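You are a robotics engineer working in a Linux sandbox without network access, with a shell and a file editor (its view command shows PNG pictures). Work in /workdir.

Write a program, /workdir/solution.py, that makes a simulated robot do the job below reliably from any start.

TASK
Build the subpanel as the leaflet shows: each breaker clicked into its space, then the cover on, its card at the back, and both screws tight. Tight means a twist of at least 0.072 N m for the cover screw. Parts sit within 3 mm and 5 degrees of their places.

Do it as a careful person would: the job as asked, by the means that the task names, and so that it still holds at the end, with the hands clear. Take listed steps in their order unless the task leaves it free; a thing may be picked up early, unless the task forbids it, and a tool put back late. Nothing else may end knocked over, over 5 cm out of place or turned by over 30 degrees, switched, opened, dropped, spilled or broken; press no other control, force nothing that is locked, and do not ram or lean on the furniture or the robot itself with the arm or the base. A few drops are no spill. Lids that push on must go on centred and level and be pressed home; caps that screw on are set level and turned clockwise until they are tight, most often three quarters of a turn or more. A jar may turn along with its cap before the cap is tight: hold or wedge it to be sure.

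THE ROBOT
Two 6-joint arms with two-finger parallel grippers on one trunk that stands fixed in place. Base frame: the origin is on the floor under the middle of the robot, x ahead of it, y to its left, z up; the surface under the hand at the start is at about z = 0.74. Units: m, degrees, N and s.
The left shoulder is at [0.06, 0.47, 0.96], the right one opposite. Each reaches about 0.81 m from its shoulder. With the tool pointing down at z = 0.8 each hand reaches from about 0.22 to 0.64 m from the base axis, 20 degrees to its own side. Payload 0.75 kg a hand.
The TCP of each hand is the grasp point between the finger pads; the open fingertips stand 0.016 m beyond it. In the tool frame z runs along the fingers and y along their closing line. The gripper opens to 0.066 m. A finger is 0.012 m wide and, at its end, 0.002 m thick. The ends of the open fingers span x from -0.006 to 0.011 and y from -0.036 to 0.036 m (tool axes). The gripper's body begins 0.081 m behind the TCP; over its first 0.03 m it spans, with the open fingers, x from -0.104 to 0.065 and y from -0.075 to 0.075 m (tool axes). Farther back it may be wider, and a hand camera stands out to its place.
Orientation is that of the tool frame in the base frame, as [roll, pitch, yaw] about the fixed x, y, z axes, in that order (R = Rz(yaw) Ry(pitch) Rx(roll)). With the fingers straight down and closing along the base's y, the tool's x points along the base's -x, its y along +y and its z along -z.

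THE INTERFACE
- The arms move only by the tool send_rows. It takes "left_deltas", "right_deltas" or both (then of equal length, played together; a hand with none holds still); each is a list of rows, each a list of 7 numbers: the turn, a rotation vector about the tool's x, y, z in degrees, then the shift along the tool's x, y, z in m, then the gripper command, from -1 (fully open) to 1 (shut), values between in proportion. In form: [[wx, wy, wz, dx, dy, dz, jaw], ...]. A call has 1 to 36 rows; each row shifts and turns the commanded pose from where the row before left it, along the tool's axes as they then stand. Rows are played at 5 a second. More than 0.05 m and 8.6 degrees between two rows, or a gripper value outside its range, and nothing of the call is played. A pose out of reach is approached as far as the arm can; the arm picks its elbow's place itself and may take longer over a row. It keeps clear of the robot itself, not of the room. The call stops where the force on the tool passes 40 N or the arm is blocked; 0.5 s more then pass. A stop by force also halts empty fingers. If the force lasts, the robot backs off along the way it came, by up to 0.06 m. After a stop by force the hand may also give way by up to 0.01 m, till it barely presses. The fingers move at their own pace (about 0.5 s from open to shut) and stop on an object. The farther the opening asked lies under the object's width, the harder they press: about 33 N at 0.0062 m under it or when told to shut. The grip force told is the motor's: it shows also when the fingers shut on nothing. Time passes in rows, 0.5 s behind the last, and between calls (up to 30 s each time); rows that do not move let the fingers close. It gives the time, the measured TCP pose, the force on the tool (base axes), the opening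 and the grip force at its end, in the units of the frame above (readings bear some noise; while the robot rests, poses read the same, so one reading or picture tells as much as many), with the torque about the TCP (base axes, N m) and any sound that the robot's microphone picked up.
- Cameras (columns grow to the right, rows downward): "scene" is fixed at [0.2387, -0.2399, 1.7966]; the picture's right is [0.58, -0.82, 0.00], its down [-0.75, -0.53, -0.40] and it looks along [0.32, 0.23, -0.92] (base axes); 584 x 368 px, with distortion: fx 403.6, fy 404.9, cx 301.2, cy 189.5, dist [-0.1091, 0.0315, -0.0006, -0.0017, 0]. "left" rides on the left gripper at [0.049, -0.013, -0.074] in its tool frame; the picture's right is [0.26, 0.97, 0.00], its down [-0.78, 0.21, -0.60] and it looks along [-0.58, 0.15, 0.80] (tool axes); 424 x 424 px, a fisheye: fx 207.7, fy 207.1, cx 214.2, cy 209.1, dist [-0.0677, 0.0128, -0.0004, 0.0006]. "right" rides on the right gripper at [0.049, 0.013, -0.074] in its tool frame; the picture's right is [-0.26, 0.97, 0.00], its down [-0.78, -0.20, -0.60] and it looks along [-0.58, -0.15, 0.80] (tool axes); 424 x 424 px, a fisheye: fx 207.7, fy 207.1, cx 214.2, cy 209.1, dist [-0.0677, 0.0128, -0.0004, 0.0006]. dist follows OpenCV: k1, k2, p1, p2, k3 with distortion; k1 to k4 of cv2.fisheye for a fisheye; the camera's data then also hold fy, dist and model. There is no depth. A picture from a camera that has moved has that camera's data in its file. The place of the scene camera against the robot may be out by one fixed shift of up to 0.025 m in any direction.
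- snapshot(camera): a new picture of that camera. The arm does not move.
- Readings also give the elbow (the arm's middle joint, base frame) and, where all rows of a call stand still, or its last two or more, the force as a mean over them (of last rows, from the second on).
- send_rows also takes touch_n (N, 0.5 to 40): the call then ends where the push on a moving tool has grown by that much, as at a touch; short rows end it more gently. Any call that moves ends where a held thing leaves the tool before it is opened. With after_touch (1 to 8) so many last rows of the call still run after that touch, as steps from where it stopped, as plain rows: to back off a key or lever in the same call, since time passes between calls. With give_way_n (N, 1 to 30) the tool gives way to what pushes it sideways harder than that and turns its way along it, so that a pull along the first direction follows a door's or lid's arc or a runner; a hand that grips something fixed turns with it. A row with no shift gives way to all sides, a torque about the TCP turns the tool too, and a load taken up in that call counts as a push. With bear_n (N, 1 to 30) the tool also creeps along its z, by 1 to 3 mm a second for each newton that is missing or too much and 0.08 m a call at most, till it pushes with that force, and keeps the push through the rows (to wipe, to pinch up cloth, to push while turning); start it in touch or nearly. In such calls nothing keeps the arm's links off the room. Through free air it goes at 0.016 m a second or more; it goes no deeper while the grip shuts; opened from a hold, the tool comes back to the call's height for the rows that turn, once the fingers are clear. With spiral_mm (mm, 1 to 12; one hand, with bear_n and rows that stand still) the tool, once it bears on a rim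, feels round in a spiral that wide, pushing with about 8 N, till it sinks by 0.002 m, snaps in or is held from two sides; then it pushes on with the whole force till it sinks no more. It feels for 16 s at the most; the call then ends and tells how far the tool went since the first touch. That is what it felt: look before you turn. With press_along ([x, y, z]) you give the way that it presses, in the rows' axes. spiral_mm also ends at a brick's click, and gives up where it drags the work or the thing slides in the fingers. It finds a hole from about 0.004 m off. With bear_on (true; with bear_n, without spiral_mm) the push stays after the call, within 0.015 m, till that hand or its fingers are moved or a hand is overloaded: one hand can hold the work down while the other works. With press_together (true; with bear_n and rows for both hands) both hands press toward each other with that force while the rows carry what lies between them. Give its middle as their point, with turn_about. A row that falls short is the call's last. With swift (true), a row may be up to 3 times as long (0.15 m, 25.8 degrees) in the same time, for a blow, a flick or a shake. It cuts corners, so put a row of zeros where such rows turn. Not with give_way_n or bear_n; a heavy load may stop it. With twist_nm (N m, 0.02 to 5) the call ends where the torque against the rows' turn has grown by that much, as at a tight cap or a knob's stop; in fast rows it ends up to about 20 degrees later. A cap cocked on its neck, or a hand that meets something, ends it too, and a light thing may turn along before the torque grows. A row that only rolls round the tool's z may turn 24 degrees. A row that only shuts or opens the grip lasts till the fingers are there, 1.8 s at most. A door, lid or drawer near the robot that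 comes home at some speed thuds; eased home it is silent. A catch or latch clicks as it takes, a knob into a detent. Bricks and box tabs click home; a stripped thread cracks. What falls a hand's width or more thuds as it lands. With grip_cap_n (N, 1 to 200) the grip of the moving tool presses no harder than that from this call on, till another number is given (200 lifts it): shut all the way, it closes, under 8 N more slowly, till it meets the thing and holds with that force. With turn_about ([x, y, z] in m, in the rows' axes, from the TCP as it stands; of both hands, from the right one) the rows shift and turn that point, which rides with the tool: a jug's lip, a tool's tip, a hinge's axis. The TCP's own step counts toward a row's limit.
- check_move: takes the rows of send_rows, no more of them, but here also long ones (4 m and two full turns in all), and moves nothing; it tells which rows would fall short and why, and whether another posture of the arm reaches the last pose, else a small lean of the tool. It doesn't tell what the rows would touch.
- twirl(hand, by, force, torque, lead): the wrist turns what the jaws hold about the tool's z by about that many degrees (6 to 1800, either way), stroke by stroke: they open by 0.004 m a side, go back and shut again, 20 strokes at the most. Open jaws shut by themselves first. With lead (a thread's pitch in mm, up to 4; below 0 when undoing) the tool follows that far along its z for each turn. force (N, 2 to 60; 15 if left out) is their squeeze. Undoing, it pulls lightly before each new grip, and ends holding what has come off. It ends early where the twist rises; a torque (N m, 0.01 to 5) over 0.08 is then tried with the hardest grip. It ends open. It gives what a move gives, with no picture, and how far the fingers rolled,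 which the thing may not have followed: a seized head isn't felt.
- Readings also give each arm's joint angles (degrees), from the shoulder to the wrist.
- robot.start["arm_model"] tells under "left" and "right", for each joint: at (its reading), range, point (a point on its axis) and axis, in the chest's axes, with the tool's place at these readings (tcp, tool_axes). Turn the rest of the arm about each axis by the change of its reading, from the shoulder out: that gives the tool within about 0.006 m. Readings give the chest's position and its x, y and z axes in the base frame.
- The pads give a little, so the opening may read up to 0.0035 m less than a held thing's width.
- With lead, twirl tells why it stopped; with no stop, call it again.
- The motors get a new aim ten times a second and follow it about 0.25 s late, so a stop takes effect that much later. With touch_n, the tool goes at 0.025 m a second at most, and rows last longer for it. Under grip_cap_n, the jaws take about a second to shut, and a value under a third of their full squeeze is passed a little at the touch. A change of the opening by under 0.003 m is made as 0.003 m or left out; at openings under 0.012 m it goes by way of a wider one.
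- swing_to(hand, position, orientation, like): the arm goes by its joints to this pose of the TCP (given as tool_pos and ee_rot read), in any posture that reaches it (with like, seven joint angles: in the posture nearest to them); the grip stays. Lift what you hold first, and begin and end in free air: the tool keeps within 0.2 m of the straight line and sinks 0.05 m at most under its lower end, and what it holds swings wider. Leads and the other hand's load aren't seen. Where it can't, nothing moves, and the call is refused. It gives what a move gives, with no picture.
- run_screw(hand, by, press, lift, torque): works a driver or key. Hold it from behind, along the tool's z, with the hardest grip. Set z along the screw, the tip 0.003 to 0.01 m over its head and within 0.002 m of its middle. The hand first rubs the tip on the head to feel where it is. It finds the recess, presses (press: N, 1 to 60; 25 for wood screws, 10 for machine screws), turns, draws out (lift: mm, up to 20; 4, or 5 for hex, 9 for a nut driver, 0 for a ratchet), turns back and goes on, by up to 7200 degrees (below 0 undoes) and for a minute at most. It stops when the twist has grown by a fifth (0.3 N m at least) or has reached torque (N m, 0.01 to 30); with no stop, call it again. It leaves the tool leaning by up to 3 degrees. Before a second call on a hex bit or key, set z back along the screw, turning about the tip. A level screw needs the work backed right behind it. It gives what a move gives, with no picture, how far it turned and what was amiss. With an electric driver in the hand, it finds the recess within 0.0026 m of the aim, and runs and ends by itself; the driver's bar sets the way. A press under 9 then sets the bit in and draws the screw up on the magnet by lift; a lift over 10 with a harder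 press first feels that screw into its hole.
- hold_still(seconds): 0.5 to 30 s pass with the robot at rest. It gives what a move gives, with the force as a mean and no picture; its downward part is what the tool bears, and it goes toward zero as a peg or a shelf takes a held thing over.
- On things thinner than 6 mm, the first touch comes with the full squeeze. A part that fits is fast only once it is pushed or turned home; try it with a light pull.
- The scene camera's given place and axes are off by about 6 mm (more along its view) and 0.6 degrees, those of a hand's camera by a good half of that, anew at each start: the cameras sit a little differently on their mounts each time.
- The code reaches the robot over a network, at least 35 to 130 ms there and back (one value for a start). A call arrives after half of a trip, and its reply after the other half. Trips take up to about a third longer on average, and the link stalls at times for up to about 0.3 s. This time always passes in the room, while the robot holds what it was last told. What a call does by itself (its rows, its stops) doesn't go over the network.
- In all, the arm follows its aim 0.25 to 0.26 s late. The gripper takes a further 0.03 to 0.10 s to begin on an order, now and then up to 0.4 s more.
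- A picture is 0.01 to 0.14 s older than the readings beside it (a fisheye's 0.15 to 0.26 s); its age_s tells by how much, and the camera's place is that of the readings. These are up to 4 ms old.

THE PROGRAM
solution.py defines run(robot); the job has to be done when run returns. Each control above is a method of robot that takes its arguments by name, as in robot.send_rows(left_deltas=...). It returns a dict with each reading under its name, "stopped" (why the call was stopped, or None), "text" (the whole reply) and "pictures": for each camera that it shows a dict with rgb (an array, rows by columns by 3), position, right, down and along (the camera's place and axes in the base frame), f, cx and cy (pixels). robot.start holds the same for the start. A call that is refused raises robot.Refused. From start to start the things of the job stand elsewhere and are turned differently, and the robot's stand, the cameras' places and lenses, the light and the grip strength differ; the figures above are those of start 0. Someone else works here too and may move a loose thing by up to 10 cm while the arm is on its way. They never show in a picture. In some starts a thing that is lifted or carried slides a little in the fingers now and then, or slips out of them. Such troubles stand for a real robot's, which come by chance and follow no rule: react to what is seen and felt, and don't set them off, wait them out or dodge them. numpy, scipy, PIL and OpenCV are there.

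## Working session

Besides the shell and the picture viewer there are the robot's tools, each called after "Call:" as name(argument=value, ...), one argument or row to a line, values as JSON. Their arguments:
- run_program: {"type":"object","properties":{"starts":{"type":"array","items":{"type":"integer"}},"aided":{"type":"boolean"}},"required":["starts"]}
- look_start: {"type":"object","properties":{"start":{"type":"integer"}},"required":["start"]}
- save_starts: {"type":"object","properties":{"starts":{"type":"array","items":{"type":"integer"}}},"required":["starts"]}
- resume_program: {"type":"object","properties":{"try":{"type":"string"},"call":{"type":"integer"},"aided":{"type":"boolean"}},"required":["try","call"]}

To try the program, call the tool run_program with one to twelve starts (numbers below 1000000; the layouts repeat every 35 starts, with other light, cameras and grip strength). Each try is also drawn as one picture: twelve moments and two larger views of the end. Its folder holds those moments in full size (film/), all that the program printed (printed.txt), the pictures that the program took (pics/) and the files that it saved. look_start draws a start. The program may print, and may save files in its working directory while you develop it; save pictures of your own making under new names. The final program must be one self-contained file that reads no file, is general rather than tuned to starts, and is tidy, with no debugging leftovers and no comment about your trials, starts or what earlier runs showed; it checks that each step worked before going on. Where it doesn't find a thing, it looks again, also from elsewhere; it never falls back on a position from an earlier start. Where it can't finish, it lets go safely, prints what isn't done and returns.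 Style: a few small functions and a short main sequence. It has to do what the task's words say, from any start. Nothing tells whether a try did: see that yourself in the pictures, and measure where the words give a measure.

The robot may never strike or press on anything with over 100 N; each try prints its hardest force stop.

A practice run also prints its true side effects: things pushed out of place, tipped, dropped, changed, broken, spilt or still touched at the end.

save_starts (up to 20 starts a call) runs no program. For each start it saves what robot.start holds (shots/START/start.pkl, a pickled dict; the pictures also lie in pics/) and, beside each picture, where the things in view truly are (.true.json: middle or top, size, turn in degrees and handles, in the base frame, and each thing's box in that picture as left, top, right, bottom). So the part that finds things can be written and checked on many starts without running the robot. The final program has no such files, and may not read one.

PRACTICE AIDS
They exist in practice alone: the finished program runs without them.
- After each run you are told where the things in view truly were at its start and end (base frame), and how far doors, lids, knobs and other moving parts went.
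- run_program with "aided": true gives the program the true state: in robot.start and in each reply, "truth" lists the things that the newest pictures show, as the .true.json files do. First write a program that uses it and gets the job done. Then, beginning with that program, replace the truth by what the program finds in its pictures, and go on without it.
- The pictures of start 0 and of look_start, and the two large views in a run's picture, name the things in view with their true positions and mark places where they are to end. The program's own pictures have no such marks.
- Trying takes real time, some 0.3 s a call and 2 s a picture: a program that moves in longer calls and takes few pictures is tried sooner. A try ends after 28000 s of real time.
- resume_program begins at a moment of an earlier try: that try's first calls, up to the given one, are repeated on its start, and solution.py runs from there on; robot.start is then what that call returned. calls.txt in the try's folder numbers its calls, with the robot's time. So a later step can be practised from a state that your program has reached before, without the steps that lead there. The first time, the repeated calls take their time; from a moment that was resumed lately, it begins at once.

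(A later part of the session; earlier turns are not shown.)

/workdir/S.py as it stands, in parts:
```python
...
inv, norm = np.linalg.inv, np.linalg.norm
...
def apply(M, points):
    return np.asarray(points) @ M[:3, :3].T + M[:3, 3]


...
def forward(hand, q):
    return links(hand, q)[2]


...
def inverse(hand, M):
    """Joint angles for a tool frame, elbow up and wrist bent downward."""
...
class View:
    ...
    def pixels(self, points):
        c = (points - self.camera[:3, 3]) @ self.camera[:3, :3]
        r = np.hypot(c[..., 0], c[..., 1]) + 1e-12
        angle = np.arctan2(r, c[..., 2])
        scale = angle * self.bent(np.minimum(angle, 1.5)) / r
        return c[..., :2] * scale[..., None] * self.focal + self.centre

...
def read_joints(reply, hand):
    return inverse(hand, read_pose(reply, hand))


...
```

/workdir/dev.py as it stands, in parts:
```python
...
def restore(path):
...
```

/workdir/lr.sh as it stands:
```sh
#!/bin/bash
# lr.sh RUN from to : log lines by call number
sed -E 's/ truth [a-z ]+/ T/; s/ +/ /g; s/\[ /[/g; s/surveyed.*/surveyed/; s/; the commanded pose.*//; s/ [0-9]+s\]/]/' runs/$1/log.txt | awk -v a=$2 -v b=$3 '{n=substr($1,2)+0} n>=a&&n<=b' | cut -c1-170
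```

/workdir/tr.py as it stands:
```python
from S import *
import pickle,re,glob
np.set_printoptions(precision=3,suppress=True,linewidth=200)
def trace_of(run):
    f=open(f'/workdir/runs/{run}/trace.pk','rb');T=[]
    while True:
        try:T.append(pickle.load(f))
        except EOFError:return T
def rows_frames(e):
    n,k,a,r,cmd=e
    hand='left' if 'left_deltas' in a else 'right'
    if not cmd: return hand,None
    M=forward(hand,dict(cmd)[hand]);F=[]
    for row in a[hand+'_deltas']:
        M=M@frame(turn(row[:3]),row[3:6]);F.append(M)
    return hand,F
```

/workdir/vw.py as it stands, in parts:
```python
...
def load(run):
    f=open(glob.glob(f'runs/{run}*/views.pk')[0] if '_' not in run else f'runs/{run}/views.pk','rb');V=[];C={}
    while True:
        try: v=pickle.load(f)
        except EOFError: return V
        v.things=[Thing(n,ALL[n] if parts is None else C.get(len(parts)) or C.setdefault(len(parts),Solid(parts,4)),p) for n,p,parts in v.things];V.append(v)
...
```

```bash
cd /workdir; ./lr.sh 043_start9 0 2000 | grep -v -E "side driver|stroke" | tail -50;  grep stroke runs/043_start9/log.txt | sed -E 's/ +/ /g; s/\[ /[/g; s/ [0-9]+s\]/]/; s/ (60|120|180|240):[^ ]+//g' | cut -c1-230
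```

```text
[4] pushed [12.4735 12.4437 -8.2137 1.6603 -0.7887 0.8319] [-3.1 20.4 2.9]
[8] confirm box 0.6495 [0.8 1.4 0.5 0. 0.3 0.9] v0 T[-0.1 -1.8 -11.5] tilt 0
[11] confirm driver 0.4017 [-2.2 -0.6 -0. -0.2 -0.2 1.1] v1 T[-1.4 -2.1 0.3] tilt 0
[19] taken driver 0.0325 [-0. 0.3 -0.2 0.4 -0. -0.4]
[40] circle [6.1544 -2.3697 0.6474 0.5247] [0.2583 -0.0334 0.0576 -0.0504 -0.1418 -0.267 -0.1741 0.3508] length 183.1010297184413 0.17178899433205988 [0.0512 -0.1119 -0.1
[43] confirm box 0.5265 [0.8 -0.5 -0.3 0.1 -0.3 0.1] v6 T[-0.7 -1.2 -11.2] tilt 0
[232] circle [5.5215 1.636 0.174 1.4487] [0.0849 -0.0147 -0.022 0.2013 0.2087 -0.2641 -0.2716 0.0775] length 183.2728187127734 1.18142294635334 [0.0449 -0.1112 -0.1109] 0
[235] confirm box 0.5753 [-0.7 0.7 -0.1 -0.2 0. -0.2] v11 T[0. -2. -11.1] tilt 0
[387] SETBACK the driver is not in the fingers
[466] surveyed
[469] confirm driver 0.4458 [0.7 -0.7 -0.1 0.2 0.1 0.1] v12 T[2.6 0.9 0.4] tilt 43
[472] taken driver 0.033 [-0.3 1.2 -0.7 0.3 0.2 -0.1]
[474] held driver 0.5677 [-2.9 -1.7 -5.7 -3.6 4. 0.4] v13 T[2. 3.1 5.2] tilt 43
[479] confirm driver 0.2737 [3.9 0.6 -0.8 -0.4 0.5 -0.9] v14 T[-0.9 1.4 1.6] tilt 43
[483] confirm driver 0.294 [-0.8 -0.5 -0.3 -0.4 0.5 -0.5] v15 T[-0.1 1.9 1.9] tilt 43
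[488] taken driver 0.0328 [0. -0.6 1.1 -0.1 -0.4 -0.1]
[510] circle [-1.3288 -17.7514 2.1659 -3.8002] [-0.208 0.2324 -0.0359 0.0148 0.2822 0.2284 -0.0383 -0.4756] length 185.54753475479276 -2.727257892789946 [0.0353 -0.1348 -
[513] confirm box 0.5549 [1.1 1.4 -0.6 0.2 -0.2 0.3] v20 T[-0.8 -2.2 -11.2] tilt 0
[571] SETBACK the driver is not in the fingers
[651] surveyed
[651] SETBACK the driver is not in sight
[729] surveyed
[729] SETBACK the driver is not in sight
[729] Traceback (most recent call last):
 File "/workdir/dev.py", line 60, in run
 try: f(begin(robot))
 ~^^^^^^^^^^^^^^
 File "solution.py", line 7, in run
 persist(shop,tighten_screws)
 ~~~~~~~^^^^^^^^^^^^^^^^^^^^^
 File "/workdir/S.py", line 1347, in persist
 return step(shop, *arguments)
 File "/workdir/S.py", line 2029, in tighten_screws
 driver, grip = fetch_driver(shop)
 ~~~~~~~~~~~~^^^^^^
 File "/workdir/S.py", line 1858, in fetch_driver
 driver = shop.one("driver")
 File "/workdir/S.py", line 1134, in one
 raise Setback(f"the {name} is not in sight")
S.Setback: the driver is not in sight

[55] stroke [0. 0.] [0.8 2.3 0.3] [-0.5 1.4 12.5] 30:0.04/12.6 90:0.01/10.5 unwound -120 0.03 0.0311
[74] stroke [0. 2.] [0.2 -1.4 3.1] [-0.2 -1.5 8.1] 30:0.00/6.9 90:-0.00/6.8 150:0.05/6.7 210:0.05/6.5 270:0.02/6.3 unwound -270 0.02 0.0311
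[91] stroke [0. 2.] [0.3 -0.2 1.1] [0.5 -0.5 6.3] 30:0.02/6.4 90:0.02/6.1 150:0.02/6.0 210:0.02/5.8 270:-0.01/5.6 unwound -270 -0.01 0.0311
[105] stroke [0. 2.] [-0.4 -0.2 -1.1] [0.2 0.6 7.8] 30:0.00/6.4 90:0.03/5.3 150:0.02/5.3 210:0.03/5.1 270:0.03/4.9 unwound -270 0.03 0.0311
[120] stroke [0. 2.] [-0.9 -0.6 -2.3] [2.1 1.2 10.3] 30:0.01/10.3 90:-0.00/10.2 unwound -120 0.04 0.0311
[137] stroke [0. -2.] [0.5 0. 0.5] [2.4 1.7 3.9] 30:0.02/4.0 90:0.06/2.7 150:0.02/2.5 210:-0.03/2.5 270:0.02/2.4 unwound -270 0.02 0.0313
[149] stroke [0. -2.] [-0.1 0.5 0.4] [2.7 5.3 8.8] 30:0.03/8.8 90:0.00/6.9 unwound -120 0.01 0.0311
[163] stroke [2. 0.] [-0.5 0.6 1.2] [3.1 5.1 8.6] 30:0.02/8.6 90:0.02/8.4 unwound -120 0.03 0.0311
[182] stroke [-2. 0.] [1.8 1.2 0.6] [2. 1.3 10.6] 30:0.01/3.8 90:0.02/3.7 150:-0.02/3.5 210:0.03/3.5 270:0.04/3.0 unwound -270 0.04 0.0311
[197] stroke [-2. 0.] [0.4 0.9 0. ] [2.1 1.9 9.6] 30:0.03/7.7 90:0.03/6.4 unwound -120 -0.0 0.0311
[211] stroke [0. 0.] [-1.3 -3.1 -0.5] [2.9 1.6 8.8] 30:0.02/8.8 90:0.01/8.6 unwound -120 0.03 0.0311
[252] stroke [0. 0.] [-1. -0.2 0.8] [2.7 -0.1 7.8] 30:0.05/7.8 90:0.04/7.6 150:0.05/7.7 210:0.01/7.0 270:-0.00/6.1 unwound -270 -0.0 0.0311
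[263] stroke [0. 0.] [0.1 0.3 -0.4] [4.1 1.9 9. ] 30:0.04/8.8 90:-0.01/8.8 unwound -120 0.04 0.0311
[280] stroke [0. 2.] [-0.5 0.3 -0.8] [2.8 1. 3.4] 30:0.06/3.1 90:0.04/0.4 150:0.08/0.4 210:0.02/0.1 270:0.10/0.2 275:0.09/0.1 280:-0.00/-0.1 unwound -280 -0.0 0.0311
[297] stroke [0. 2.] [-0.1 0.4 -1.1] [4.9 1.7 -0.5] 30:0.02/-0.5 90:0.05/-1.0 150:-0.01/-1.2 210:0.02/-1.4 270:0.01/-1.6 unwound -270 0.01 0.0311
[315] stroke [0. 2.] [0.1 0.1 -0.8] [3.3 0.2 -1.5] 30:0.05/-1.7 90:0.05/-2.0 125:-0.00/-1.8 155:0.06/-2.0 185:0.05/-2.2 215:0.02/-2.4 245:0.03/-2.4 275:-0.02/-2.4 unwound -275 -0.02 0.0311
[329] stroke [0. 2.] [0.4 -0.2 -0.6] [8.7 2.1 2. ] 30:-0.01/1.7 90:0.05/1.5 unwound -120 -0.0 0.0313
[339] stroke [0. -2.] [0.5 0. 0.7] [7.9 1.1 1. ] 30:-0.01/0.8 90:0.04/0.7 unwound -120 0.04 0.0311
[354] stroke [2. 0.] [0.3 -0. -1.3] [3.8 1.5 0.2] 30:0.04/-0.2 90:0.02/-0.1 150:0.06/-0.1 210:-0.00/-0.4 270:0.02/-0.4 unwound -270 0.02 0.0311
[365] stroke [-2. 0.] [-0.2 -0.2 -0.7] [8. 2.5 1.8] 30:-0.01/1.8 90:0.02/1.5 unwound -120 -0.02 0.0313
[379] stroke [0. 0.] [2.3 0.7 3.8] [12.3 5.4 8.3] 30:-0.00/7.8 90:0.03/7.8 unwound -120 0.07 0.0311
[530] stroke [0. 0.] [1.4 0.3 -1. ] [1.3 0.2 2.9] 30:0.00/2.3 90:-0.02/2.1 150:-0.02/1.9 210:0.00/1.9 270:0.06/1.9 unwound -270 0.06 0.029
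[545] stroke [0. 0.] [-1. 0.2 -1.4] [0.7 2. 7.8] 30:0.04/7.2 90:-0.02/6.4 unwound -120 0.01 0.0288
[554] stroke [0. 2.] [-0.2 0.1 -1.2] [1. 0.7 6.2] 30:0.04/5.6 90:0.04/5.6 unwound -120 -0.03 0.0288
[564] stroke [0. -2.] [-0.2 0.3 0.6] [2.4 1.5 5.5] 30:0.07/5.4 90:0.02/4.8 unwound -120 0.04 0.029
```

```bash
cd /workdir; cat > t_f.py <<'E'
from tr import *
import sys,dev
shop=dev.restore('035_start9/cp_in1');arm=shop.right
T=trace_of(sys.argv[1]);pt=np.array(eval(sys.argv[4]))/1000
for n,k,a,r,cmd in T[int(sys.argv[2]):int(sys.argv[3])]:
    if k!='send_rows' or 'right_deltas' not in a: continue
    h,F=rows_frames((n,k,a,r,cmd));qc=inverse('right',F[-1]);q=read_joints(r,'right')
    P=apply(forward('right',q+arm.error[:6]),pt)*1000
    print(n,len(F),'P',P.round(1),'q',q.round(1),'c-q',(qc-q).round(2),'F',np.array(r['right_contact_force']))
E
python3 t_f.py 043_start9 104 165 "6.15,-2.37,183.3" | sed -E 's/ +/ /g; s/\[ /[/g'
```

```text
105 6 P [324.1 -47.8 821.2] q [57.5 28.1 60.3 -0.9 91.7 133.5] c-q [0.12 0.16 -1.01 -0.38 1.05 0.7 ] F [-1. -2.9 9.5]
106 7 P [322.8 -48.1 830.3] q [57.8 28.6 57.6 -1.1 94.2 133.6] c-q [0.09 -0.66 -2.43 -0.49 1.58 0.55] F [-4.1 -7.6 -4.4]
107 36 P [320.3 -46.5 831.6] q [57.8 30.9 53.6 0.8 96. -13.9] c-q [-0.05 -0.6 -2.31 -0.25 1.44 -0.02] F [-3.6 -6.7 -3.2]
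108 29 P [323.2 -45.8 835.6] q [58.5 29.3 55.5 -0.6 96.2 -136. ] c-q [-0.05 -2.85 -1.01 -0.46 0.79 0.29] F [5.5 9.8 2.3]
109 4 P [325.1 -47.9 830.2] q [58.2 29.2 56.7 -0.6 95.3 -136.1] c-q [-0.2 -2.88 -0.84 -0.48 0.53 0.96] F [5.6 9.4 2.1]
110 3 P [325. -48.1 830.3] q [58.2 29.2 56.7 -0.6 95.3 -135.9] c-q [0.16 -2.84 -0.87 -0.48 0.53 0.76] F [4.8 7.2 0.7]
111 3 P [324.5 -47.3 830.4] q [58.3 29.2 56.7 -0.7 95.2 -135.7] c-q [0.08 -2.83 -0.88 -0.42 0.59 0.61] F [5.9 9. 1.5]
112 3 P [325.1 -47.7 826.5] q [58.5 29.1 57.5 -0.9 94.4 -135.6] c-q [-0.05 -0.12 -1.73 -0.14 1.39 0.49] F [2.2 3.8 12.8]
113 3 P [322.6 -46.9 828.2] q [58.5 29. 57.4 -0.6 94.6 -135.6] c-q [0.13 -2.82 -1.63 -0.42 1.14 0.51] F [2.6 4.3 -1.1]
114 3 P [325.6 -47.8 830.4] q [58.2 28.7 57.4 -0.6 94.6 -135.9] c-q [-0.11 -2.57 -1.62 -0.42 1.17 0.18] F [4.8 7. 1.1]
115 3 P [323.5 -47.6 826.5] q [58.5 29.1 57.5 -0.8 94.6 -136. ] c-q [0.05 -0.52 -1.68 -0.27 1.23 0.35] F [-3.5 -7.4 -1.5]
116 6 P [326.4 -45.7 826.6] q [58.1 28.5 58.5 -0.5 93.3 -135.7] c-q [-0.14 -2.27 -0.46 -0.05 0.31 0.61] F [4.4 6.2 5. ]
117 6 P [326.4 -47.3 826.6] q [58.2 29.8 56.4 -0.3 94.8 -105.8] c-q [-0. 0.05 -1.55 0.16 0.93 0.66] F [-3.6 -7.1 3.6]
118 6 P [326.8 -47.7 826.6] q [58.1 30. 56. -0.1 94.6 -76.1] c-q [-0.07 0.32 -2. 0.07 1.23 0.9 ] F [-3.5 -7.8 4.1]
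119 6 P [326.5 -47.2 826.5] q [57.8 30.2 55.7 0.3 94.3 -46.2] c-q [-0.01 0.34 -1.1 -0.1 1.33 0.75] F [1.4 0.9 11.5]
120 6 P [328. -46.1 826.1] q [57.5 30.2 55.8 0.2 93.6 -16.7] c-q [-0.05 0.32 -1.11 0.04 1.33 0.92] F [4.7 5.7 17.9]
121 5 P [321.2 -47.2 830. ] q [57.6 30.7 54.2 0.9 95.6 -16.5] c-q [0.03 -0.39 -2.72 -0.35 1.72 0.8 ] F [-5.1 -8.7 -5.4]
122 31 P [323.9 -46.2 834. ] q [58.4 29. 56.2 -0.6 95.6 -136. ] c-q [-0.03 -2.59 -1.49 -0.49 1.17 0.36] F [5. 6.6 -0.1]
123 4 P [325.6 -51.9 828.8] q [57.9 28.3 58.5 -0.7 94.3 -136. ] c-q [-0.22 -2.7 -1.24 -0.44 0.93 0.27] F [5.8 9.3 2.3]
124 3 P [325. -50.5 828.9] q [58.2 28.1 58.7 -0.9 94. -136. ] c-q [-0.11 -2.55 -1.48 -0.23 1.23 0.28] F [6.4 8.6 2.5]
125 3 P [324.9 -50.7 829. ] q [58.2 28.1 58.7 -0.9 94. -135.6] c-q [-0.11 -2.52 -1.51 -0.24 1.22 0.44] F [3.7 6.1 0.5]
126 3 P [324.8 -50.8 829.2] q [58.3 28.1 58.8 -0.9 94. -135.8] c-q [-0.11 -2.48 -1.53 -0.23 1.21 -0.03] F [3.6 6.5 -0.3]
127 3 P [324.7 -51. 829.3] q [58.2 28. 58.8 -0.9 94. -135.8] c-q [-0.11 -2.43 -1.6 -0.23 1.23 -0.11] F [5.5 8.6 1. ]
128 8 P [326.5 -49.3 820.2] q [57.9 28.3 60.1 -0.6 92.3 -136.2] c-q [-0.22 -0.28 -0.84 0.01 0.97 0.45] F [3. 4.4 14.2]
129 6 P [324.3 -49.3 820.3] q [58. 28.7 59.3 -0. 92.8 -105.9] c-q [-0.15 0.22 -1.83 -0.11 1.27 0.59] F [-4.8 -7.9 4.5]
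130 6 P [324.5 -49.8 818.8] q [58. 29.6 58.2 0.1 93.1 -76. ] c-q [-0.29 -0.13 -1.56 -0.14 1.08 0.56] F [-4.3 -6.4 1.7]
131 6 P [327. -49.7 819. ] q [57.7 29.6 58.1 0.2 92.5 -46.4] c-q [-0.17 0.07 -0.59 0.02 1.2 0.78] F [0.6 1.3 10.2]
132 6 P [328.8 -50.3 819. ] q [57.2 29.4 58.4 0.2 91.8 -16.6] c-q [0.01 0.19 -0.83 0.05 1.2 0.66] F [3.1 3.5 16.6]
133 6 P [328.3 -52.8 818.8] q [56.9 28.5 59.9 0. 90.8 13. ] c-q [0.12 -1.77 -1.79 0.04 1.59 0.87] F [4.7 5.5 3.5]
134 6 P [325.3 -53.1 818.8] q [56.9 28.3 60.3 -0.2 90.9 42.8] c-q [-0.05 -2.1 -1.19 -0.34 0.86 0.89] F [3.7 6.1 2.4]
135 6 P [325.2 -54.6 818.8] q [56.9 28. 60.8 -0.7 91. 72.7] c-q [0. -2.32 -0.81 -0.3 0.66 1.05] F [3.6 5.8 1.3]
136 6 P [322.9 -53.6 818.5] q [57.1 27.5 61.6 -0.7 90.9 103.4] c-q [-0.01 0.16 -0.83 -0.39 0.6 0.54] F [-0.9 -1.8 12.9]
137 6 P [321.7 -50.3 818.7] q [57.4 27.5 61.7 -0.6 91. 133.3] c-q [-0.09 0.01 -0.48 -0.7 0.64 0.86] F [0.9 1.5 14.8]
138 8 P [323.6 -51.1 836.9] q [57.5 27.2 58.6 -1.1 94. 133.6] c-q [0.02 -2.49 -1.99 -0.55 1.17 0.47] F [-1. -2.6 -4.7]
139 36 P [321.4 -51. 831.9] q [57.5 30.4 54.3 0.8 96. -18.3] c-q [-0.02 -0.93 -1.48 -0.28 0.83 0.05] F [-3. -4.6 -3.4]
140 29 P [324.5 -48.8 834.8] q [58.2 28.6 56.9 -0.6 95.4 -136.2] c-q [-0.07 -2.89 -0.84 -0.51 0.93 0.43] F [4.8 8.9 1.1]
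141 5 P [327. -51.5 826.8] q [58. 28.2 59. -0.9 93.6 -135.7] c-q [-0.28 -2.71 -1.1 -0.26 1.1 0.48] F [6.2 9.6 1.3]
142 3 P [324.4 -50.3 826.5] q [58.3 28.1 59.2 -0.9 93.5 -135.6] c-q [-0.05 -2.61 -1.15 -0.26 1.22 0.45] F [5. 7.8 1.3]
143 3 P [324.3 -50.4 826.6] q [58.3 28. 59.3 -0.9 93.5 -135.6] c-q [-0.06 -2.58 -1.18 -0.26 1.23 0.45] F [3.8 7.3 0.4]
144 3 P [324.1 -50.5 826.7] q [58.3 28. 59.3 -0.9 93.5 -135.6] c-q [-0.07 -2.53 -1.24 -0.26 1.24 0.43] F [4.4 6.1 0.7]
145 8 P [326.9 -45.6 825.1] q [58.1 27.5 60.5 -0.6 91.7 -135.7] c-q [-0.44 0.41 -0.55 -0.04 1.13 0.04] F [3.5 5.3 18.7]
146 6 P [322.8 -48. 825.1] q [58.2 29.1 57.8 0.1 94.1 -105.9] c-q [-0.29 -0.19 -1.16 -0.3 1.03 0.76] F [-4.9 -6.7 2.5]
147 6 P [322.5 -49.3 823.3] q [58. 29.7 57.2 0.5 94.1 -76.4] c-q [-0.3 -0.24 -1.4 -0.5 1.06 1.05] F [-2.8 -3.8 5. ]
148 6 P [322.5 -50.7 823.2] q [57.8 29.6 57.4 0.5 93.7 -46.3] c-q [-0.37 0.07 -0.63 -0.29 0.96 0.78] F [-3.2 -5.4 6.8]
149 6 P [322.9 -49.7 823.1] q [57.5 29.5 57.4 0.6 93.1 -16.6] c-q [-0.33 0.04 -0.59 -0.38 0.82 0.82] F [-2.6 -4.5 6.5]
150 6 P [323.9 -53.5 830. ] q [57.3 30.1 55.2 0.4 95.4 -16.4] c-q [-0.36 -0.74 -2.14 -0.42 1.48 0.59] F [-5.1 -7. -5.1]
151 31 P [323.8 -50.1 834.8] q [58.2 28.3 57.3 -0.7 95.3 -135.8] c-q [-0.15 -2.71 -1.12 -0.47 1.11 0.17] F [5.2 9.3 2.5]
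152 5 P [327.1 -50.2 824.2] q [58. 29.4 57.5 -0.7 94.5 -136. ] c-q [-0.41 -0.7 -0.77 -0.39 0.82 0.17] F [0.6 1. 2.8]
153 3 P [326.9 -48.4 826.5] q [58.1 28.9 57.8 -0.8 94.1 -136. ] c-q [-0.11 -2.75 -1.1 -0.32 1.18 0.19] F [5.3 9.9 2.1]
154 3 P [326.2 -48.5 826.5] q [58.2 28.8 58. -0.8 94.1 -135.6] c-q [-0.18 -2.66 -1.25 -0.33 1.24 0.36] F [2.9 4. -1.6]
155 3 P [326.1 -48.5 826.8] q [58.2 28.8 57.9 -0.8 94.1 -135.6] c-q [-0.19 -2.65 -1.21 -0.33 1.19 -0.06] F [2.9 3.8 -0.6]
156 3 P [325.9 -48.5 827. ] q [58.2 28.8 57.9 -0.8 94.2 -135.6] c-q [-0.21 -2.63 -1.21 -0.33 1.16 -0.12] F [2.2 3.7 -1.4]
157 3 P [326.9 -49.3 827.1] q [58.1 28.7 58. -0.8 94.1 -136.1] c-q [-0.43 -2.56 -1.3 -0.32 1.19 0.06] F [2.5 3.8 -0.2]
158 3 P [325.8 -48.5 827.5] q [58.2 28.8 57.9 -0.8 94.2 -136.2] c-q [-0.15 -2.59 -1.18 -0.32 1.1 0.2 ] F [3.1 5.2 -0.9]
159 8 P [329.4 -44. 824.9] q [57.8 28.3 59.2 -0.4 92.3 -136. ] c-q [-0.27 0.1 -0.25 -0.24 0.96 0.66] F [3.3 5.7 18.1]
160 6 P [326.4 -48.5 824.9] q [57.9 29.4 57.3 -0.1 94.2 -106. ] c-q [-0.2 0.05 -1.69 -0.1 1.29 0.64] F [-3.7 -8.2 2.3]
161 6 P [325.9 -50.1 824.9] q [57.9 29.9 56.4 0.1 94.6 -76. ] c-q [-0.3 0.01 -1.63 -0.18 0.97 0.55] F [-3.2 -6.5 2.5]
162 6 P [325.2 -51. 824.7] q [57.5 30. 56.3 0.5 94.4 -46.7] c-q [-0.19 0.18 -1. -0.34 1.04 0.94] F [0.6 -0.4 9.9]
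163 6 P [323.9 -50.9 824.7] q [57.4 30.1 56.2 0.5 94.2 -16.5] c-q [-0.38 0.03 -0.71 -0.26 0.46 0.55] F [-1.5 -1. 11.6]
164 6 P [325.3 -51.6 832.9] q [57.1 30.6 53.8 0.7 96.2 -16.5] c-q [-0.28 -0.64 -1.91 -0.42 1.18 0.07] F [-6.3 -8.8 -4.9]
165 31 P [326.1 -48.4 836.2] q [58. 28.9 56. -0.6 95.9 -136.1] c-q [-0.12 -2.79 -0.9 -0.53 0.92 0.28] F [3.6 5.9 0.3]
```

View /workdir/runs/043_start9/film.png

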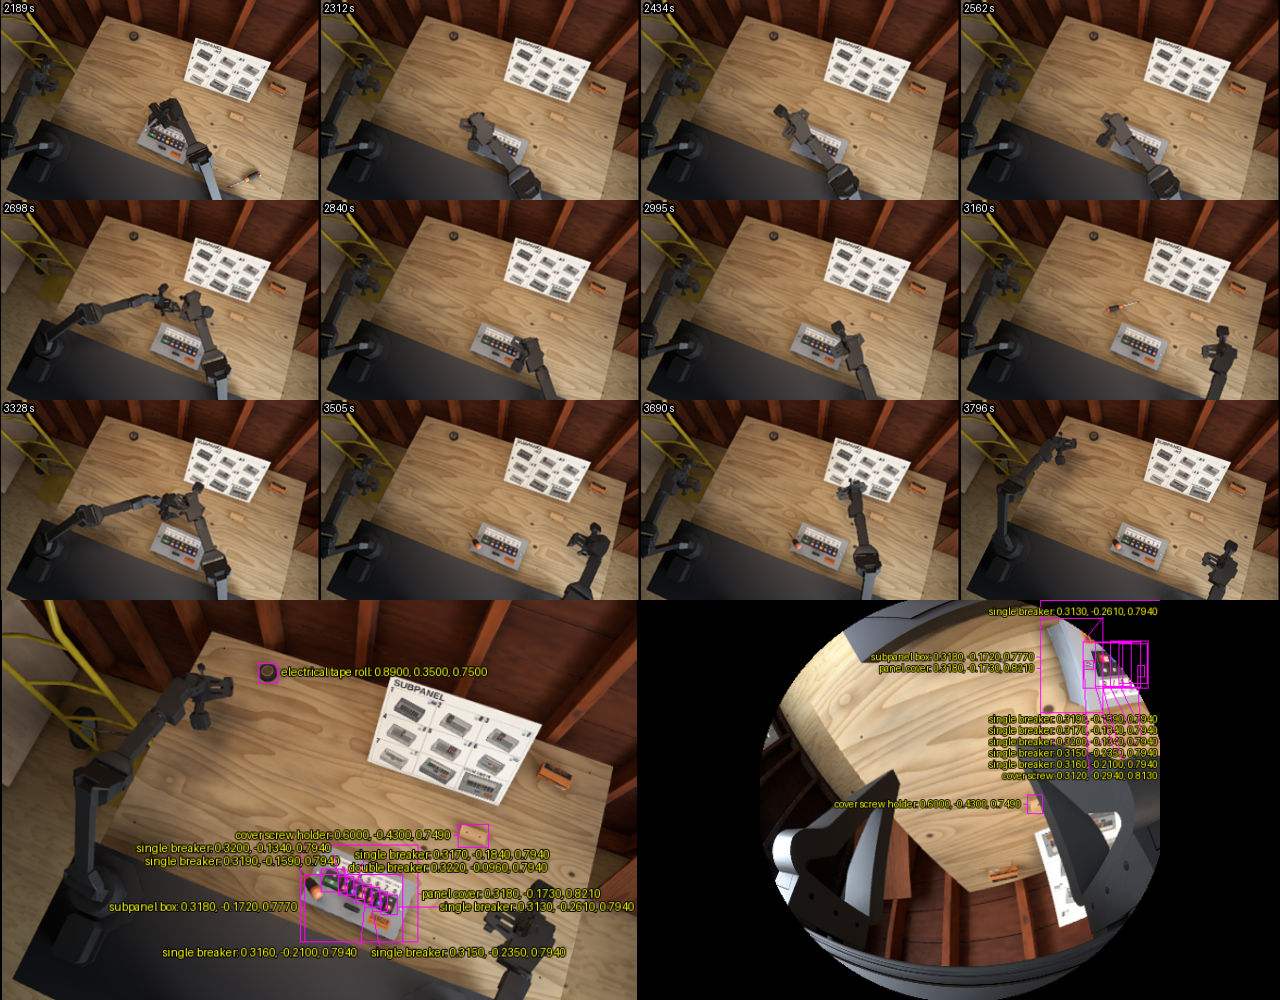

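```bash
cd /workdir; cat > t_f.py <<'E'
from tr import *
import sys,dev
T=trace_of('043_start9')
for n,k,a,r,cmd in T[372:390]+T[560:574]:
    if k=='send_rows': print(n,r['right_width'],r['right_grip_force'],r['right_contact_force'],round(r['right_tool_pos'][2],4),(r['stopped'] or '')[:60])
for i in (1,2):
    V,m,e,seen,things,kit=pickle.load(open(f'runs/043_start9/survey{i}.pkl','rb'))
    for t in seen:
        if 'screw' in t['name'] and 'holder' not in t['name']: print({k:v for k,v in t.items() if k not in('box',)})
V.sort(key=lambda v:norm(v.camera[:3,3]-[.32,-.05,.9]))
ims=[]
for v in V[:12]:
    u=v.pixels(np.array([.324,-.05,.9]))
    if norm(u-v.centre)<170 and len(ims)<3: ims.append(cv2.resize(v.rgb,None,fx=1.2,fy=1.2))
cv2.imwrite('v/a.png',np.hstack(ims)[...,::-1])
E
rm -f v/a.png; python3 t_f.py
```

```text
373 0.0311 31.8 [2.5, 3.1, 30.8] 1.0107 
374 0.0311 31.9 [-0.8, 0.1, 32.8] 1.0108 
375 0.0315 32.2 [3.0, 1.8, 33.8] 1.0098 
376 0.0311 31.9 [-1.5, -1.3, 12.0] 1.0097 
377 0.0311 32.6 [-5.2, -4.8, 8.2] 1.0095 
378 0.0311 32.3 [-5.0, -4.2, 9.6] 1.0097 
379 0.0311 31.7 [-0.5, -0.3, 13.6] 1.0095 
380 0.0311 31.7 [-0.4, -0.6, -4.2] 1.0183 
381 0.0311 32.1 [3.3, 2.3, -0.1] 1.0182 
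382 0.0311 31.8 [5.0, -1.1, 1.4] 1.043 
383 0.0311 31.9 [4.1, -0.3, 1.0] 1.0428 
384 0.0311 31.5 [2.1, -0.4, 0.8] 1.0424 
385 0.0311 32.2 [-3.9, -3.5, -2.2] 0.9587 
386 0.0239 31.5 [7.0, 5.3, -0.6] 0.9628 
387 0.0241 32.3 [6.1, 4.2, -0.8] 0.9631 
388 0.0462 0.1 [3.1, 3.0, -1.1] 0.9634 
389 0.0462 0.1 [-8.9, -7.1, -3.7] 0.9986 
390 0.0659 0.1 [2.4, 2.8, 1.4] 0.9982 
561 0.0288 26.5 [-4.6, -6.4, 1.8] 1.0067 
562 0.0288 26.4 [-4.7, -6.4, 1.2] 1.0066 
563 0.029 26.9 [6.6, 10.1, 4.1] 1.006 
564 0.029 26.8 [6.8, 9.4, 5.9] 1.0066 
565 0.029 27.1 [-5.2, -8.9, -5.4] 1.0165 
566 0.029 26.9 [6.3, 9.2, 3.0] 1.0201 
567 0.029 27.4 [0.4, 1.6, 1.7] 1.0084 
568 0.029 26.7 [4.9, 9.6, 1.6] 1.0099 
569 0.029 27.1 [6.0, 9.2, 0.9] 1.0032 
570 0.0279 31.4 [-4.0, -5.3, -3.3] 0.9968 
571 0.0265 31.5 [-3.9, -5.0, -3.6] 0.9917 
572 0.0462 0.2 [0.5, 1.4, 0.7] 0.9916 
573 0.0462 0.1 [-6.6, -10.2, -4.3] 1.0227 
574 0.0659 0.0 [-3.9, -7.2, -4.0] 1.0231 
{'name': 'cover screw', 'centre': [0.325, -0.05, 0.811], 'size': [0.009, 0.009, 0.022], 'yaw': -103.0, 'tilt': 0, 'foot_top_z': [0.8, 0.822]}
{'name': 'panel screwdriver', 'centre': [0.515, 0.0, 0.756], 'size': [0.204, 0.034, 0.031], 'yaw': -50.0, 'tilt': 43, 'foot_top_z': [0.73, 0.781], 'handles': [[0.478, 0.043, 0.757]]}
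{'name': 'panel screwdriver', 'centre': [0.438, 0.142, 0.779], 'size': [0.204, 0.034, 0.031], 'yaw': 41.0, 'tilt': 43, 'foot_top_z': [0.753, 0.804], 'handles': [[0.395, 0.105, 0.78]]}
{'name': 'panel screwdriver', 'centre': [0.443, 0.142, 0.756], 'size': [0.204, 0.034, 0.031], 'yaw': 40.0, 'tilt': 43, 'foot_top_z': [0.73, 0.781], 'handles': [[0.4, 0.105, 0.757]]}
{'name': 'cover screw', 'centre': [0.312, -0.294, 0.813], 'size': [0.009, 0.009, 0.022], 'yaw': -143.0, 'tilt': 0, 'foot_top_z': [0.802, 0.824]}
{'name': 'panel screwdriver', 'centre': [0.475, -0.155, 0.877], 'size': [0.204, 0.034, 0.031], 'yaw': -162.0, 'tilt': 92, 'foot_top_z': [0.774, 0.98], 'handles': [[0.477, -0.154, 0.934]]}
{'name': 'panel screwdriver', 'centre': [0.481, -0.152, 0.877], 'size': [0.204, 0.034, 0.031], 'yaw': -61.0, 'tilt': 91, 'foot_top_z': [0.774, 0.98], 'handles': [[0.48, -0.151, 0.933]]}
{'name': 'panel screwdriver', 'centre': [0.485, -0.152, 0.877], 'size': [0.204, 0.034, 0.031], 'yaw': 10.0, 'tilt': 92, 'foot_top_z': [0.774, 0.98], 'handles': [[0.483, -0.153, 0.933]]}
{'name': 'panel screwdriver', 'centre': [0.476, -0.147, 0.875], 'size': [0.204, 0.034, 0.031], 'yaw': 106.0, 'tilt': 92, 'foot_top_z': [0.772, 0.978], 'handles': [[0.477, -0.149, 0.932]]}
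{'name': 'panel screwdriver', 'centre': [0.321, -0.057, 0.958], 'size': [0.204, 0.034, 0.031], 'yaw': -57.0, 'tilt': 86, 'foot_top_z': [0.854, 1.061], 'handles': [[0.318, -0.053, 1.014]]}
{'name': 'panel screwdriver', 'centre': [0.302, -0.03, 0.821], 'size': [0.204, 0.034, 0.031], 'yaw': 47.0, 'tilt': 94, 'foot_top_z': [0.729, 0.913], 'handles': [[0.278, -0.056, 0.865]]}
{'name': 'cover screw', 'centre': [0.312, -0.294, 0.813], 'size': [0.009, 0.009, 0.022], 'yaw': -143.0, 'tilt': 0, 'foot_top_z': [0.802, 0.824]}
{'name': 'cover screw', 'centre': [0.325, -0.05, 0.811], 'size': [0.009, 0.009, 0.022], 'yaw': -103.0, 'tilt': 0, 'foot_top_z': [0.8, 0.822]}
{'name': 'panel screwdriver', 'centre': [0.302, -0.03, 0.821], 'size': [0.204, 0.034, 0.031], 'yaw': 47.0, 'tilt': 94, 'foot_top_z': [0.729, 0.913], 'handles': [[0.278, -0.056, 0.865]]}
```

View /workdir/v/a.png

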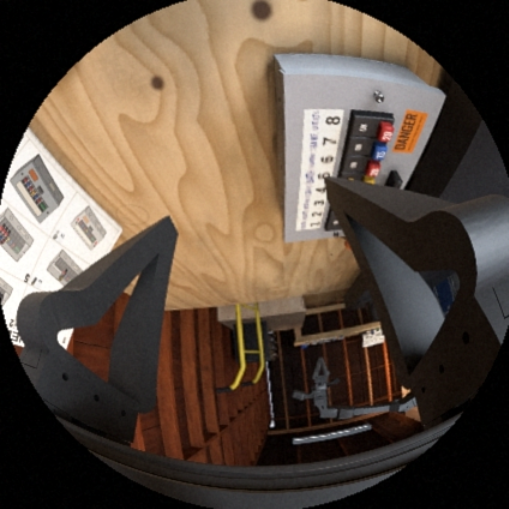

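```bash
cd /workdir
for r in 10 9; do echo == $r; grep -E "stroke|CHECKPOINT tight|SETBACK| tight screw" runs/035_start$r/log.txt | sed -E 's/ +/ /g; s/\[ /[/g; s/ [0-9]+s\]/]/; s/stopped in row [0-9]+ \((l|r)[a-z]+ hand\): the (held|torque|arm).*/\1 \2/; s/stroke //' | cut -c1-130 | head -34; done; python3 - <<'E'
import pickle,glob,dev
for f in sorted(glob.glob('runs/035_start*/survey*.pkl')):
    if f.split('/')[1][9:] not in('10','9','14'): continue
    seen=pickle.load(open(f,'rb'))[3]
    s={(tuple(t['centre']),t['yaw']) for t in seen if t['name']=='cover screw' and t['centre'][2]>.8}
    if s: print(f[5:],sorted(s)[:6])
E
```

```text
== 10
[756] [-0. 0.2 0.3] [-0.2 -0.6 -0.1] 0.0076 240 False [1.6 -2. -0.9] 0.0076 33.3 -0.04 -0.05 
[764] [0.4 0.6 -0.5] [0.1 -0.6 -0.8] 0.0079 240 False [0.8 -2. -1. ] 0.0076 33.1 0.02 0.03 
[770] [0.2 0.1 -0. ] [-0.1 -0.4 0.1] 0.0079 240 False [0.9 -1.5 -0.5] 0.0079 32.8 0.06 0.01 
[778] [0.7 0.2 -0.4] [0.3 -1.6 -0.6] 0.0079 240 False [0.7 -2.4 -0.7] 0.0079 32.8 0.03 0.02 
[784] [0.1 0.5 -0.4] [0.2 -0.9 -0.3] 0.0079 240 False [1.3 -2.1 -1. ] 0.0079 33.0 0.01 0.0 
[790] [0.4 0. -0.2] [0.1 -1. -0.4] 0.0079 240 False [0.8 -2.2 -0.7] 0.0079 33.4 0.02 0.08 
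[798] [0.7 -0.3 0.9] [0.3 -0.5 1.1] 0.0073 239 True [0.6 1.3 2.9] 0.0 25.7 0.03 0.0 r held
[807] [-0.1 -1.5 -2.8] [0.3 -1.2 -2.8] 0.0079 239 False [0.5 -1.5 -2.5] 0.0079 32.8 0.01 0.07 
[816] [-1.5 -1. -2.2] [-1.7 -0.4 -1.9] 0.0079 240 False [-0.4 -3.3 -1.8] 0.0073 33.5 0.03 0.0 
[826] [0.3 -0.1 2. ] [0. -1.5 1.5] 0.0076 115 True [1.2 -1. 0.6] 0.0073 32.7 -0.05 -0.01 r torque
[831] [0.1 0.1 1. ] [-0.4 -1.4 0.3] 0.0073 86 True [0.7 0. 0.3] 0.0073 33.1 0.02 -0.05 r torque
[839] [-0.5 -0.2 0.2] [-0.8 -1.1 0.2] 0.0073 119 True [1. -1. 0.2] 0.0073 32.8 0.06 -0.04 r torque
[845] [-0.1 -0.2 0.4] [0.2 -1.3 0.2] 0.0073 114 True [0.9 -1.2 0. ] 0.0076 33.0 0.02 -0.05 r torque
[853] SETBACK the screw is not in its hole
[946] [0.2 -0.6 -0.5] [0.1 -1.6 -0.3] 0.0073 64 True [0.4 -1.3 0.3] 0.0073 32.8 0.0 -0.02 r torque
[952] [0.4 -0.2 -1.3] [0.3 -0.8 -1.2] 0.0076 202 True [3.2 -2.8 -0.2] 0.0076 32.4 0.01 -0.04 r torque
[960] [0. -1.3 -1.5] [-0. -1.2 -1.4] 0.0076 43 True [-1.5 1.7 -1.4] 0.0079 33.2 -0.04 -0.04 r torque
[969] [0.6 0.9 -0.5] [0.7 -0.8 -0.7] 0.0076 31 True [0.4 -0.3 -0.7] 0.0073 33.4 0.02 -0.06 r torque
[974] [0.1 -0.5 -1.6] [-0.1 -0.8 -1.6] 0.0076 136 True [-0.7 -2.9 2.2] 0.0 23.4 0.08 0.03 r held
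[979] [0.2 -0.6 -1.3] [0.5 2. -1.3] 0.0079 22 True [0.1 3.3 -1.5] 0.0076 33.3 -0.05 -0.06 r torque
[988] [0.5 0.8 1.9] [0.5 -1.2 0.8] 0.0079 35 True [-0.4 -1. 0.5] 0.0076 33.3 -0.01 -0.02 r torque
[996] [0.9 0.1 1.1] [0.7 -0.9 0.7] 0.0079 35 True [0.7 -0.9 0.4] 0.0076 33.3 0.03 -0.07 r torque
[1000] tight screw v148 truth cover screw [1.8 -3.9 1.4] tilt 0
[1000] CHECKPOINT tight-1
[1016] [-1.4 1.2 -2. ] [-0.4 0.9 -2.1] 0.0079 239 False [-2.2 -0.3 -2.5] 0.0079 32.9 0.02 0.09 
[1024] [-0.5 0.1 0.5] [-0.8 0.2 0.5] 0.0079 239 False [-2. -0.8 -0.2] 0.0079 33.3 0.02 0.02 
[1031] [-0.4 -0.5 1.5] [-0.9 -0.1 1.3] 0.0079 240 False [-1.2 -0.4 0.4] 0.0079 32.5 0.0 0.01 
[1039] [-0.2 -0.3 -0.2] [0.5 -0.9 -0.3] 0.0079 239 False [0. -1.3 -0.8] 0.0079 33.2 0.04 -0.01 
[1048] [-0.9 -0.1 0.1] [-0.3 -0.4 0.1] 0.0079 240 False [-0.8 -0.8 -0.3] 0.0079 32.8 0.0 0.02 
[1057] [-0.5 0.5 -0.6] [-0. 0.5 -0.7] 0.0079 239 False [-1.3 -0.7 -1.3] 0.0079 33.0 0.01 0.06 
[1067] [-1.5 2. -2.1] [-0.3 1.7 -2.1] 0.0079 239 False [-3. -0.2 -2.1] 0.0079 33.4 0.01 0.04 
[1076] SETBACK the screw is not in its hole
[1168] [0.3 0.1 1. ] [1. -0.1 0.9] 0.0073 239 False [-0.7 -1.5 0.6] 0.0073 32.7 -0.05 0.01 
[1175] [-0.1 0.7 -0.4] [0.3 0.5 -0.4] 0.0073 240 False [-1.8 -0.7 -1. ] 0.0073 32.9 0.05 0.02 
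== 9
[244] SETBACK the left arm was stopped on its way
[1108] [0.3 0.2 1.4] [-0. 0.4 1.5] 0.0078 240 False [0.4 -0.3 1.8] 0.0078 31.4 0.01 0.07 
[1117] [0.6 -0. 1.1] [0.5 0.1 1.3] 0.008 240 False [0.2 0.4 1.3] 0.008 32.0 0.03 -0.01 
[1126] [-0.2 0.1 -1. ] [-0.1 0.3 -1. ] 0.0078 240 False [0.5 -0.5 -1.7] 0.0078 32.0 0.0 0.04 
[1136] [-0.4 -0.2 -1.5] [-0.2 0.4 -1.6] 0.0078 239 False [1.1 -0.6 -2.2] 0.0078 31.9 0.02 0.03 
[1144] [-0.1 -0.1 1.2] [-0.4 0.3 1.3] 0.0073 240 False [0.5 -0.7 1. ] 0.0073 32.2 -0.01 0.03 
[1150] [0.1 -0.3 -1.5] [0.3 0.2 -1.5] 0.0078 240 False [0.6 0.1 -2.1] 0.0078 31.8 -0.03 -0.02 
[1160] [0.5 0.5 -1.5] [0.5 0.4 -1.5] 0.008 240 False [0.2 0.6 -2.3] 0.008 32.2 0.01 -0.02 
[1169] [0.8 1.1 -0.2] [0.8 0.7 -0.2] 0.0076 239 False [0.5 1. -0.7] 0.0073 31.8 0.0 0.08 
[1178] [0.5 -0.2 0.4] [0.8 0. 0.7] 0.0076 190 True [0.4 -0.9 1.9] 0.0 22.3 -0.03 -0.02 r held
[1187] [0.2 1. -1. ] [0.5 0.2 -0.9] 0.0076 215 True [1.6 -0.8 -0.8] 0.0073 32.5 0.03 -0.03 r torque
[1195] [-2.2 -0.5 -2.1] [-2.3 0.2 -2. ] 0.008 33 True [-2.2 2.4 -1.1] 0.0076 32.2 0.01 -0.05 r torque
[1203] [-0.6 -0.7 -1.8] [-0.5 -0.2 -1.6] 0.0078 156 True [-4.5 -1.7 -1.3] 0.0 22.0 0.01 0.05 r held
[1212] [-2.2 -0.1 -2.4] [-2.5 0.2 -2.3] 0.0078 34 True [-2.3 2.6 -2.4] 0.008 32.0 -0.02 -0.01 r torque
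[1220] [-1.1 -0.9 -1.9] [-0.9 -0. -1.7] 0.0076 163 True [0.1 -0.5 -0.7] 0.0073 32.0 -0.02 -0.07 r torque
[1228] [-1.6 -1.1 -2.5] [-1.8 -0.8 -2.6] 0.008 37 True [-1.8 1.6 -1.6] 0.0073 31.9 0.04 -0.05 r torque
[1237] [-0.2 -1.2 -2.2] [-0.4 0.3 -1.8] 0.0078 36 True [-0.2 0.5 -1.4] 0.0076 32.2 -0.04 -0.02 r torque
[1241] tight screw v168 truth cover screw [0.2 -1. 0.2] tilt 0
[1241] SETBACK the screw does not get tight
[1330] SETBACK the screw is not in its hole
[1417] [-0. -0.7 -0.2] [-0. 0.1 -0.4] 0.0078 124 True [-0.8 -1. -1.2] 0.0076 32.3 -0.01 -0.06 r torque
[1425] SETBACK the screw is not in its hole
[1516] [-0.3 0.4 -1.5] [-0.3 0.4 -1.6] 0.0078 36 True [-0.6 1.5 -1.2] 0.0071 32.3 0.0 -0.03 r torque
[1523] SETBACK the screw is not in its hole
 turned = stroke(arm, over(0))
 File "/workdir/S.py", line 1819, in stroke
035_start10/survey1.pkl [((0.311, -0.216, 0.809), 35.0), ((0.312, -0.216, 0.809), -5.0), ((0.313, -0.216, 0.812), 3.0), ((0.313, -0.216, 0.839), 5.0), ((0.313, -0.216, 0.853), 6.0), ((0.313, -0.215, 0.811), 5.0)]
035_start10/survey2.pkl [((0.317, -0.206, 0.809), -6.0), ((0.319, -0.203, 0.809), -15.0), ((0.32, -0.203, 0.809), -15.0), ((0.32, -0.202, 0.809), -14.0), ((0.32, -0.201, 0.809), -13.0), ((0.329, 0.043, 0.81), -169.0)]
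035_start10/survey3.pkl [((0.32, -0.201, 0.809), -13.0), ((0.32, -0.2, 0.809), -13.0), ((0.328, 0.044, 0.809), -54.0), ((0.329, 0.043, 0.81), -169.0)]
035_start10/survey4.pkl [((0.319, -0.2, 0.809), -13.0), ((0.32, -0.2, 0.809), -13.0), ((0.326, 0.044, 0.809), -59.0), ((0.328, 0.044, 0.809), -43.0)]
035_start14/survey10.pkl [((0.327, -0.192, 0.809), -180.0), ((0.334, 0.052, 0.809), -9.0)]
035_start14/survey5.pkl [((0.318, -0.211, 0.809), 177.0), ((0.318, -0.21, 0.809), 178.0), ((0.319, -0.211, 0.81), 61.0), ((0.319, -0.211, 0.811), -172.0), ((0.32, -0.211, 0.812), -173.0), ((0.32, -0.21, 0.835), -171.0)]
035_start14/survey6.pkl [((0.318, -0.211, 0.809), 177.0), ((0.323, -0.201, 0.809), 178.0), ((0.337, 0.033, 0.814), 2.0), ((0.34, 0.042, 0.814), 2.0)]
035_start14/survey7.pkl [((0.323, -0.201, 0.809), 178.0), ((0.327, -0.194, 0.809), 179.0), ((0.34, 0.042, 0.814), 2.0), ((0.341, 0.049, 0.814), 3.0)]
035_start14/survey8.pkl [((0.327, -0.194, 0.809), 178.0), ((0.327, -0.193, 0.809), 179.0), ((0.327, -0.192, 0.809), 180.0), ((0.336, 0.051, 0.81), -86.0), ((0.338, 0.051, 0.811), 27.0), ((0.339, 0.05, 0.812), 22.0)]
035_start14/survey9.pkl [((0.327, -0.192, 0.809), -180.0), ((0.334, 0.052, 0.809), 34.0), ((0.336, 0.051, 0.81), -86.0)]
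035_start9/survey4.pkl [((0.313, -0.216, 0.809), 163.0), ((0.313, -0.215, 0.854), 43.0), ((0.314, -0.215, 0.809), 164.0), ((0.314, -0.214, 0.809), -44.0), ((0.314, -0.214, 0.811), -109.0), ((0.314, -0.214, 0.812), -125.0)]
035_start9/survey5.pkl [((0.313, -0.216, 0.809), 163.0), ((0.316, -0.211, 0.809), 164.0), ((0.331, 0.027, 0.814), -98.0), ((0.333, 0.033, 0.814), -97.0)]
035_start9/survey6.pkl [((0.316, -0.211, 0.809), 164.0), ((0.32, -0.205, 0.809), 164.0), ((0.333, 0.033, 0.814), -97.0), ((0.334, 0.038, 0.814), -97.0)]
```

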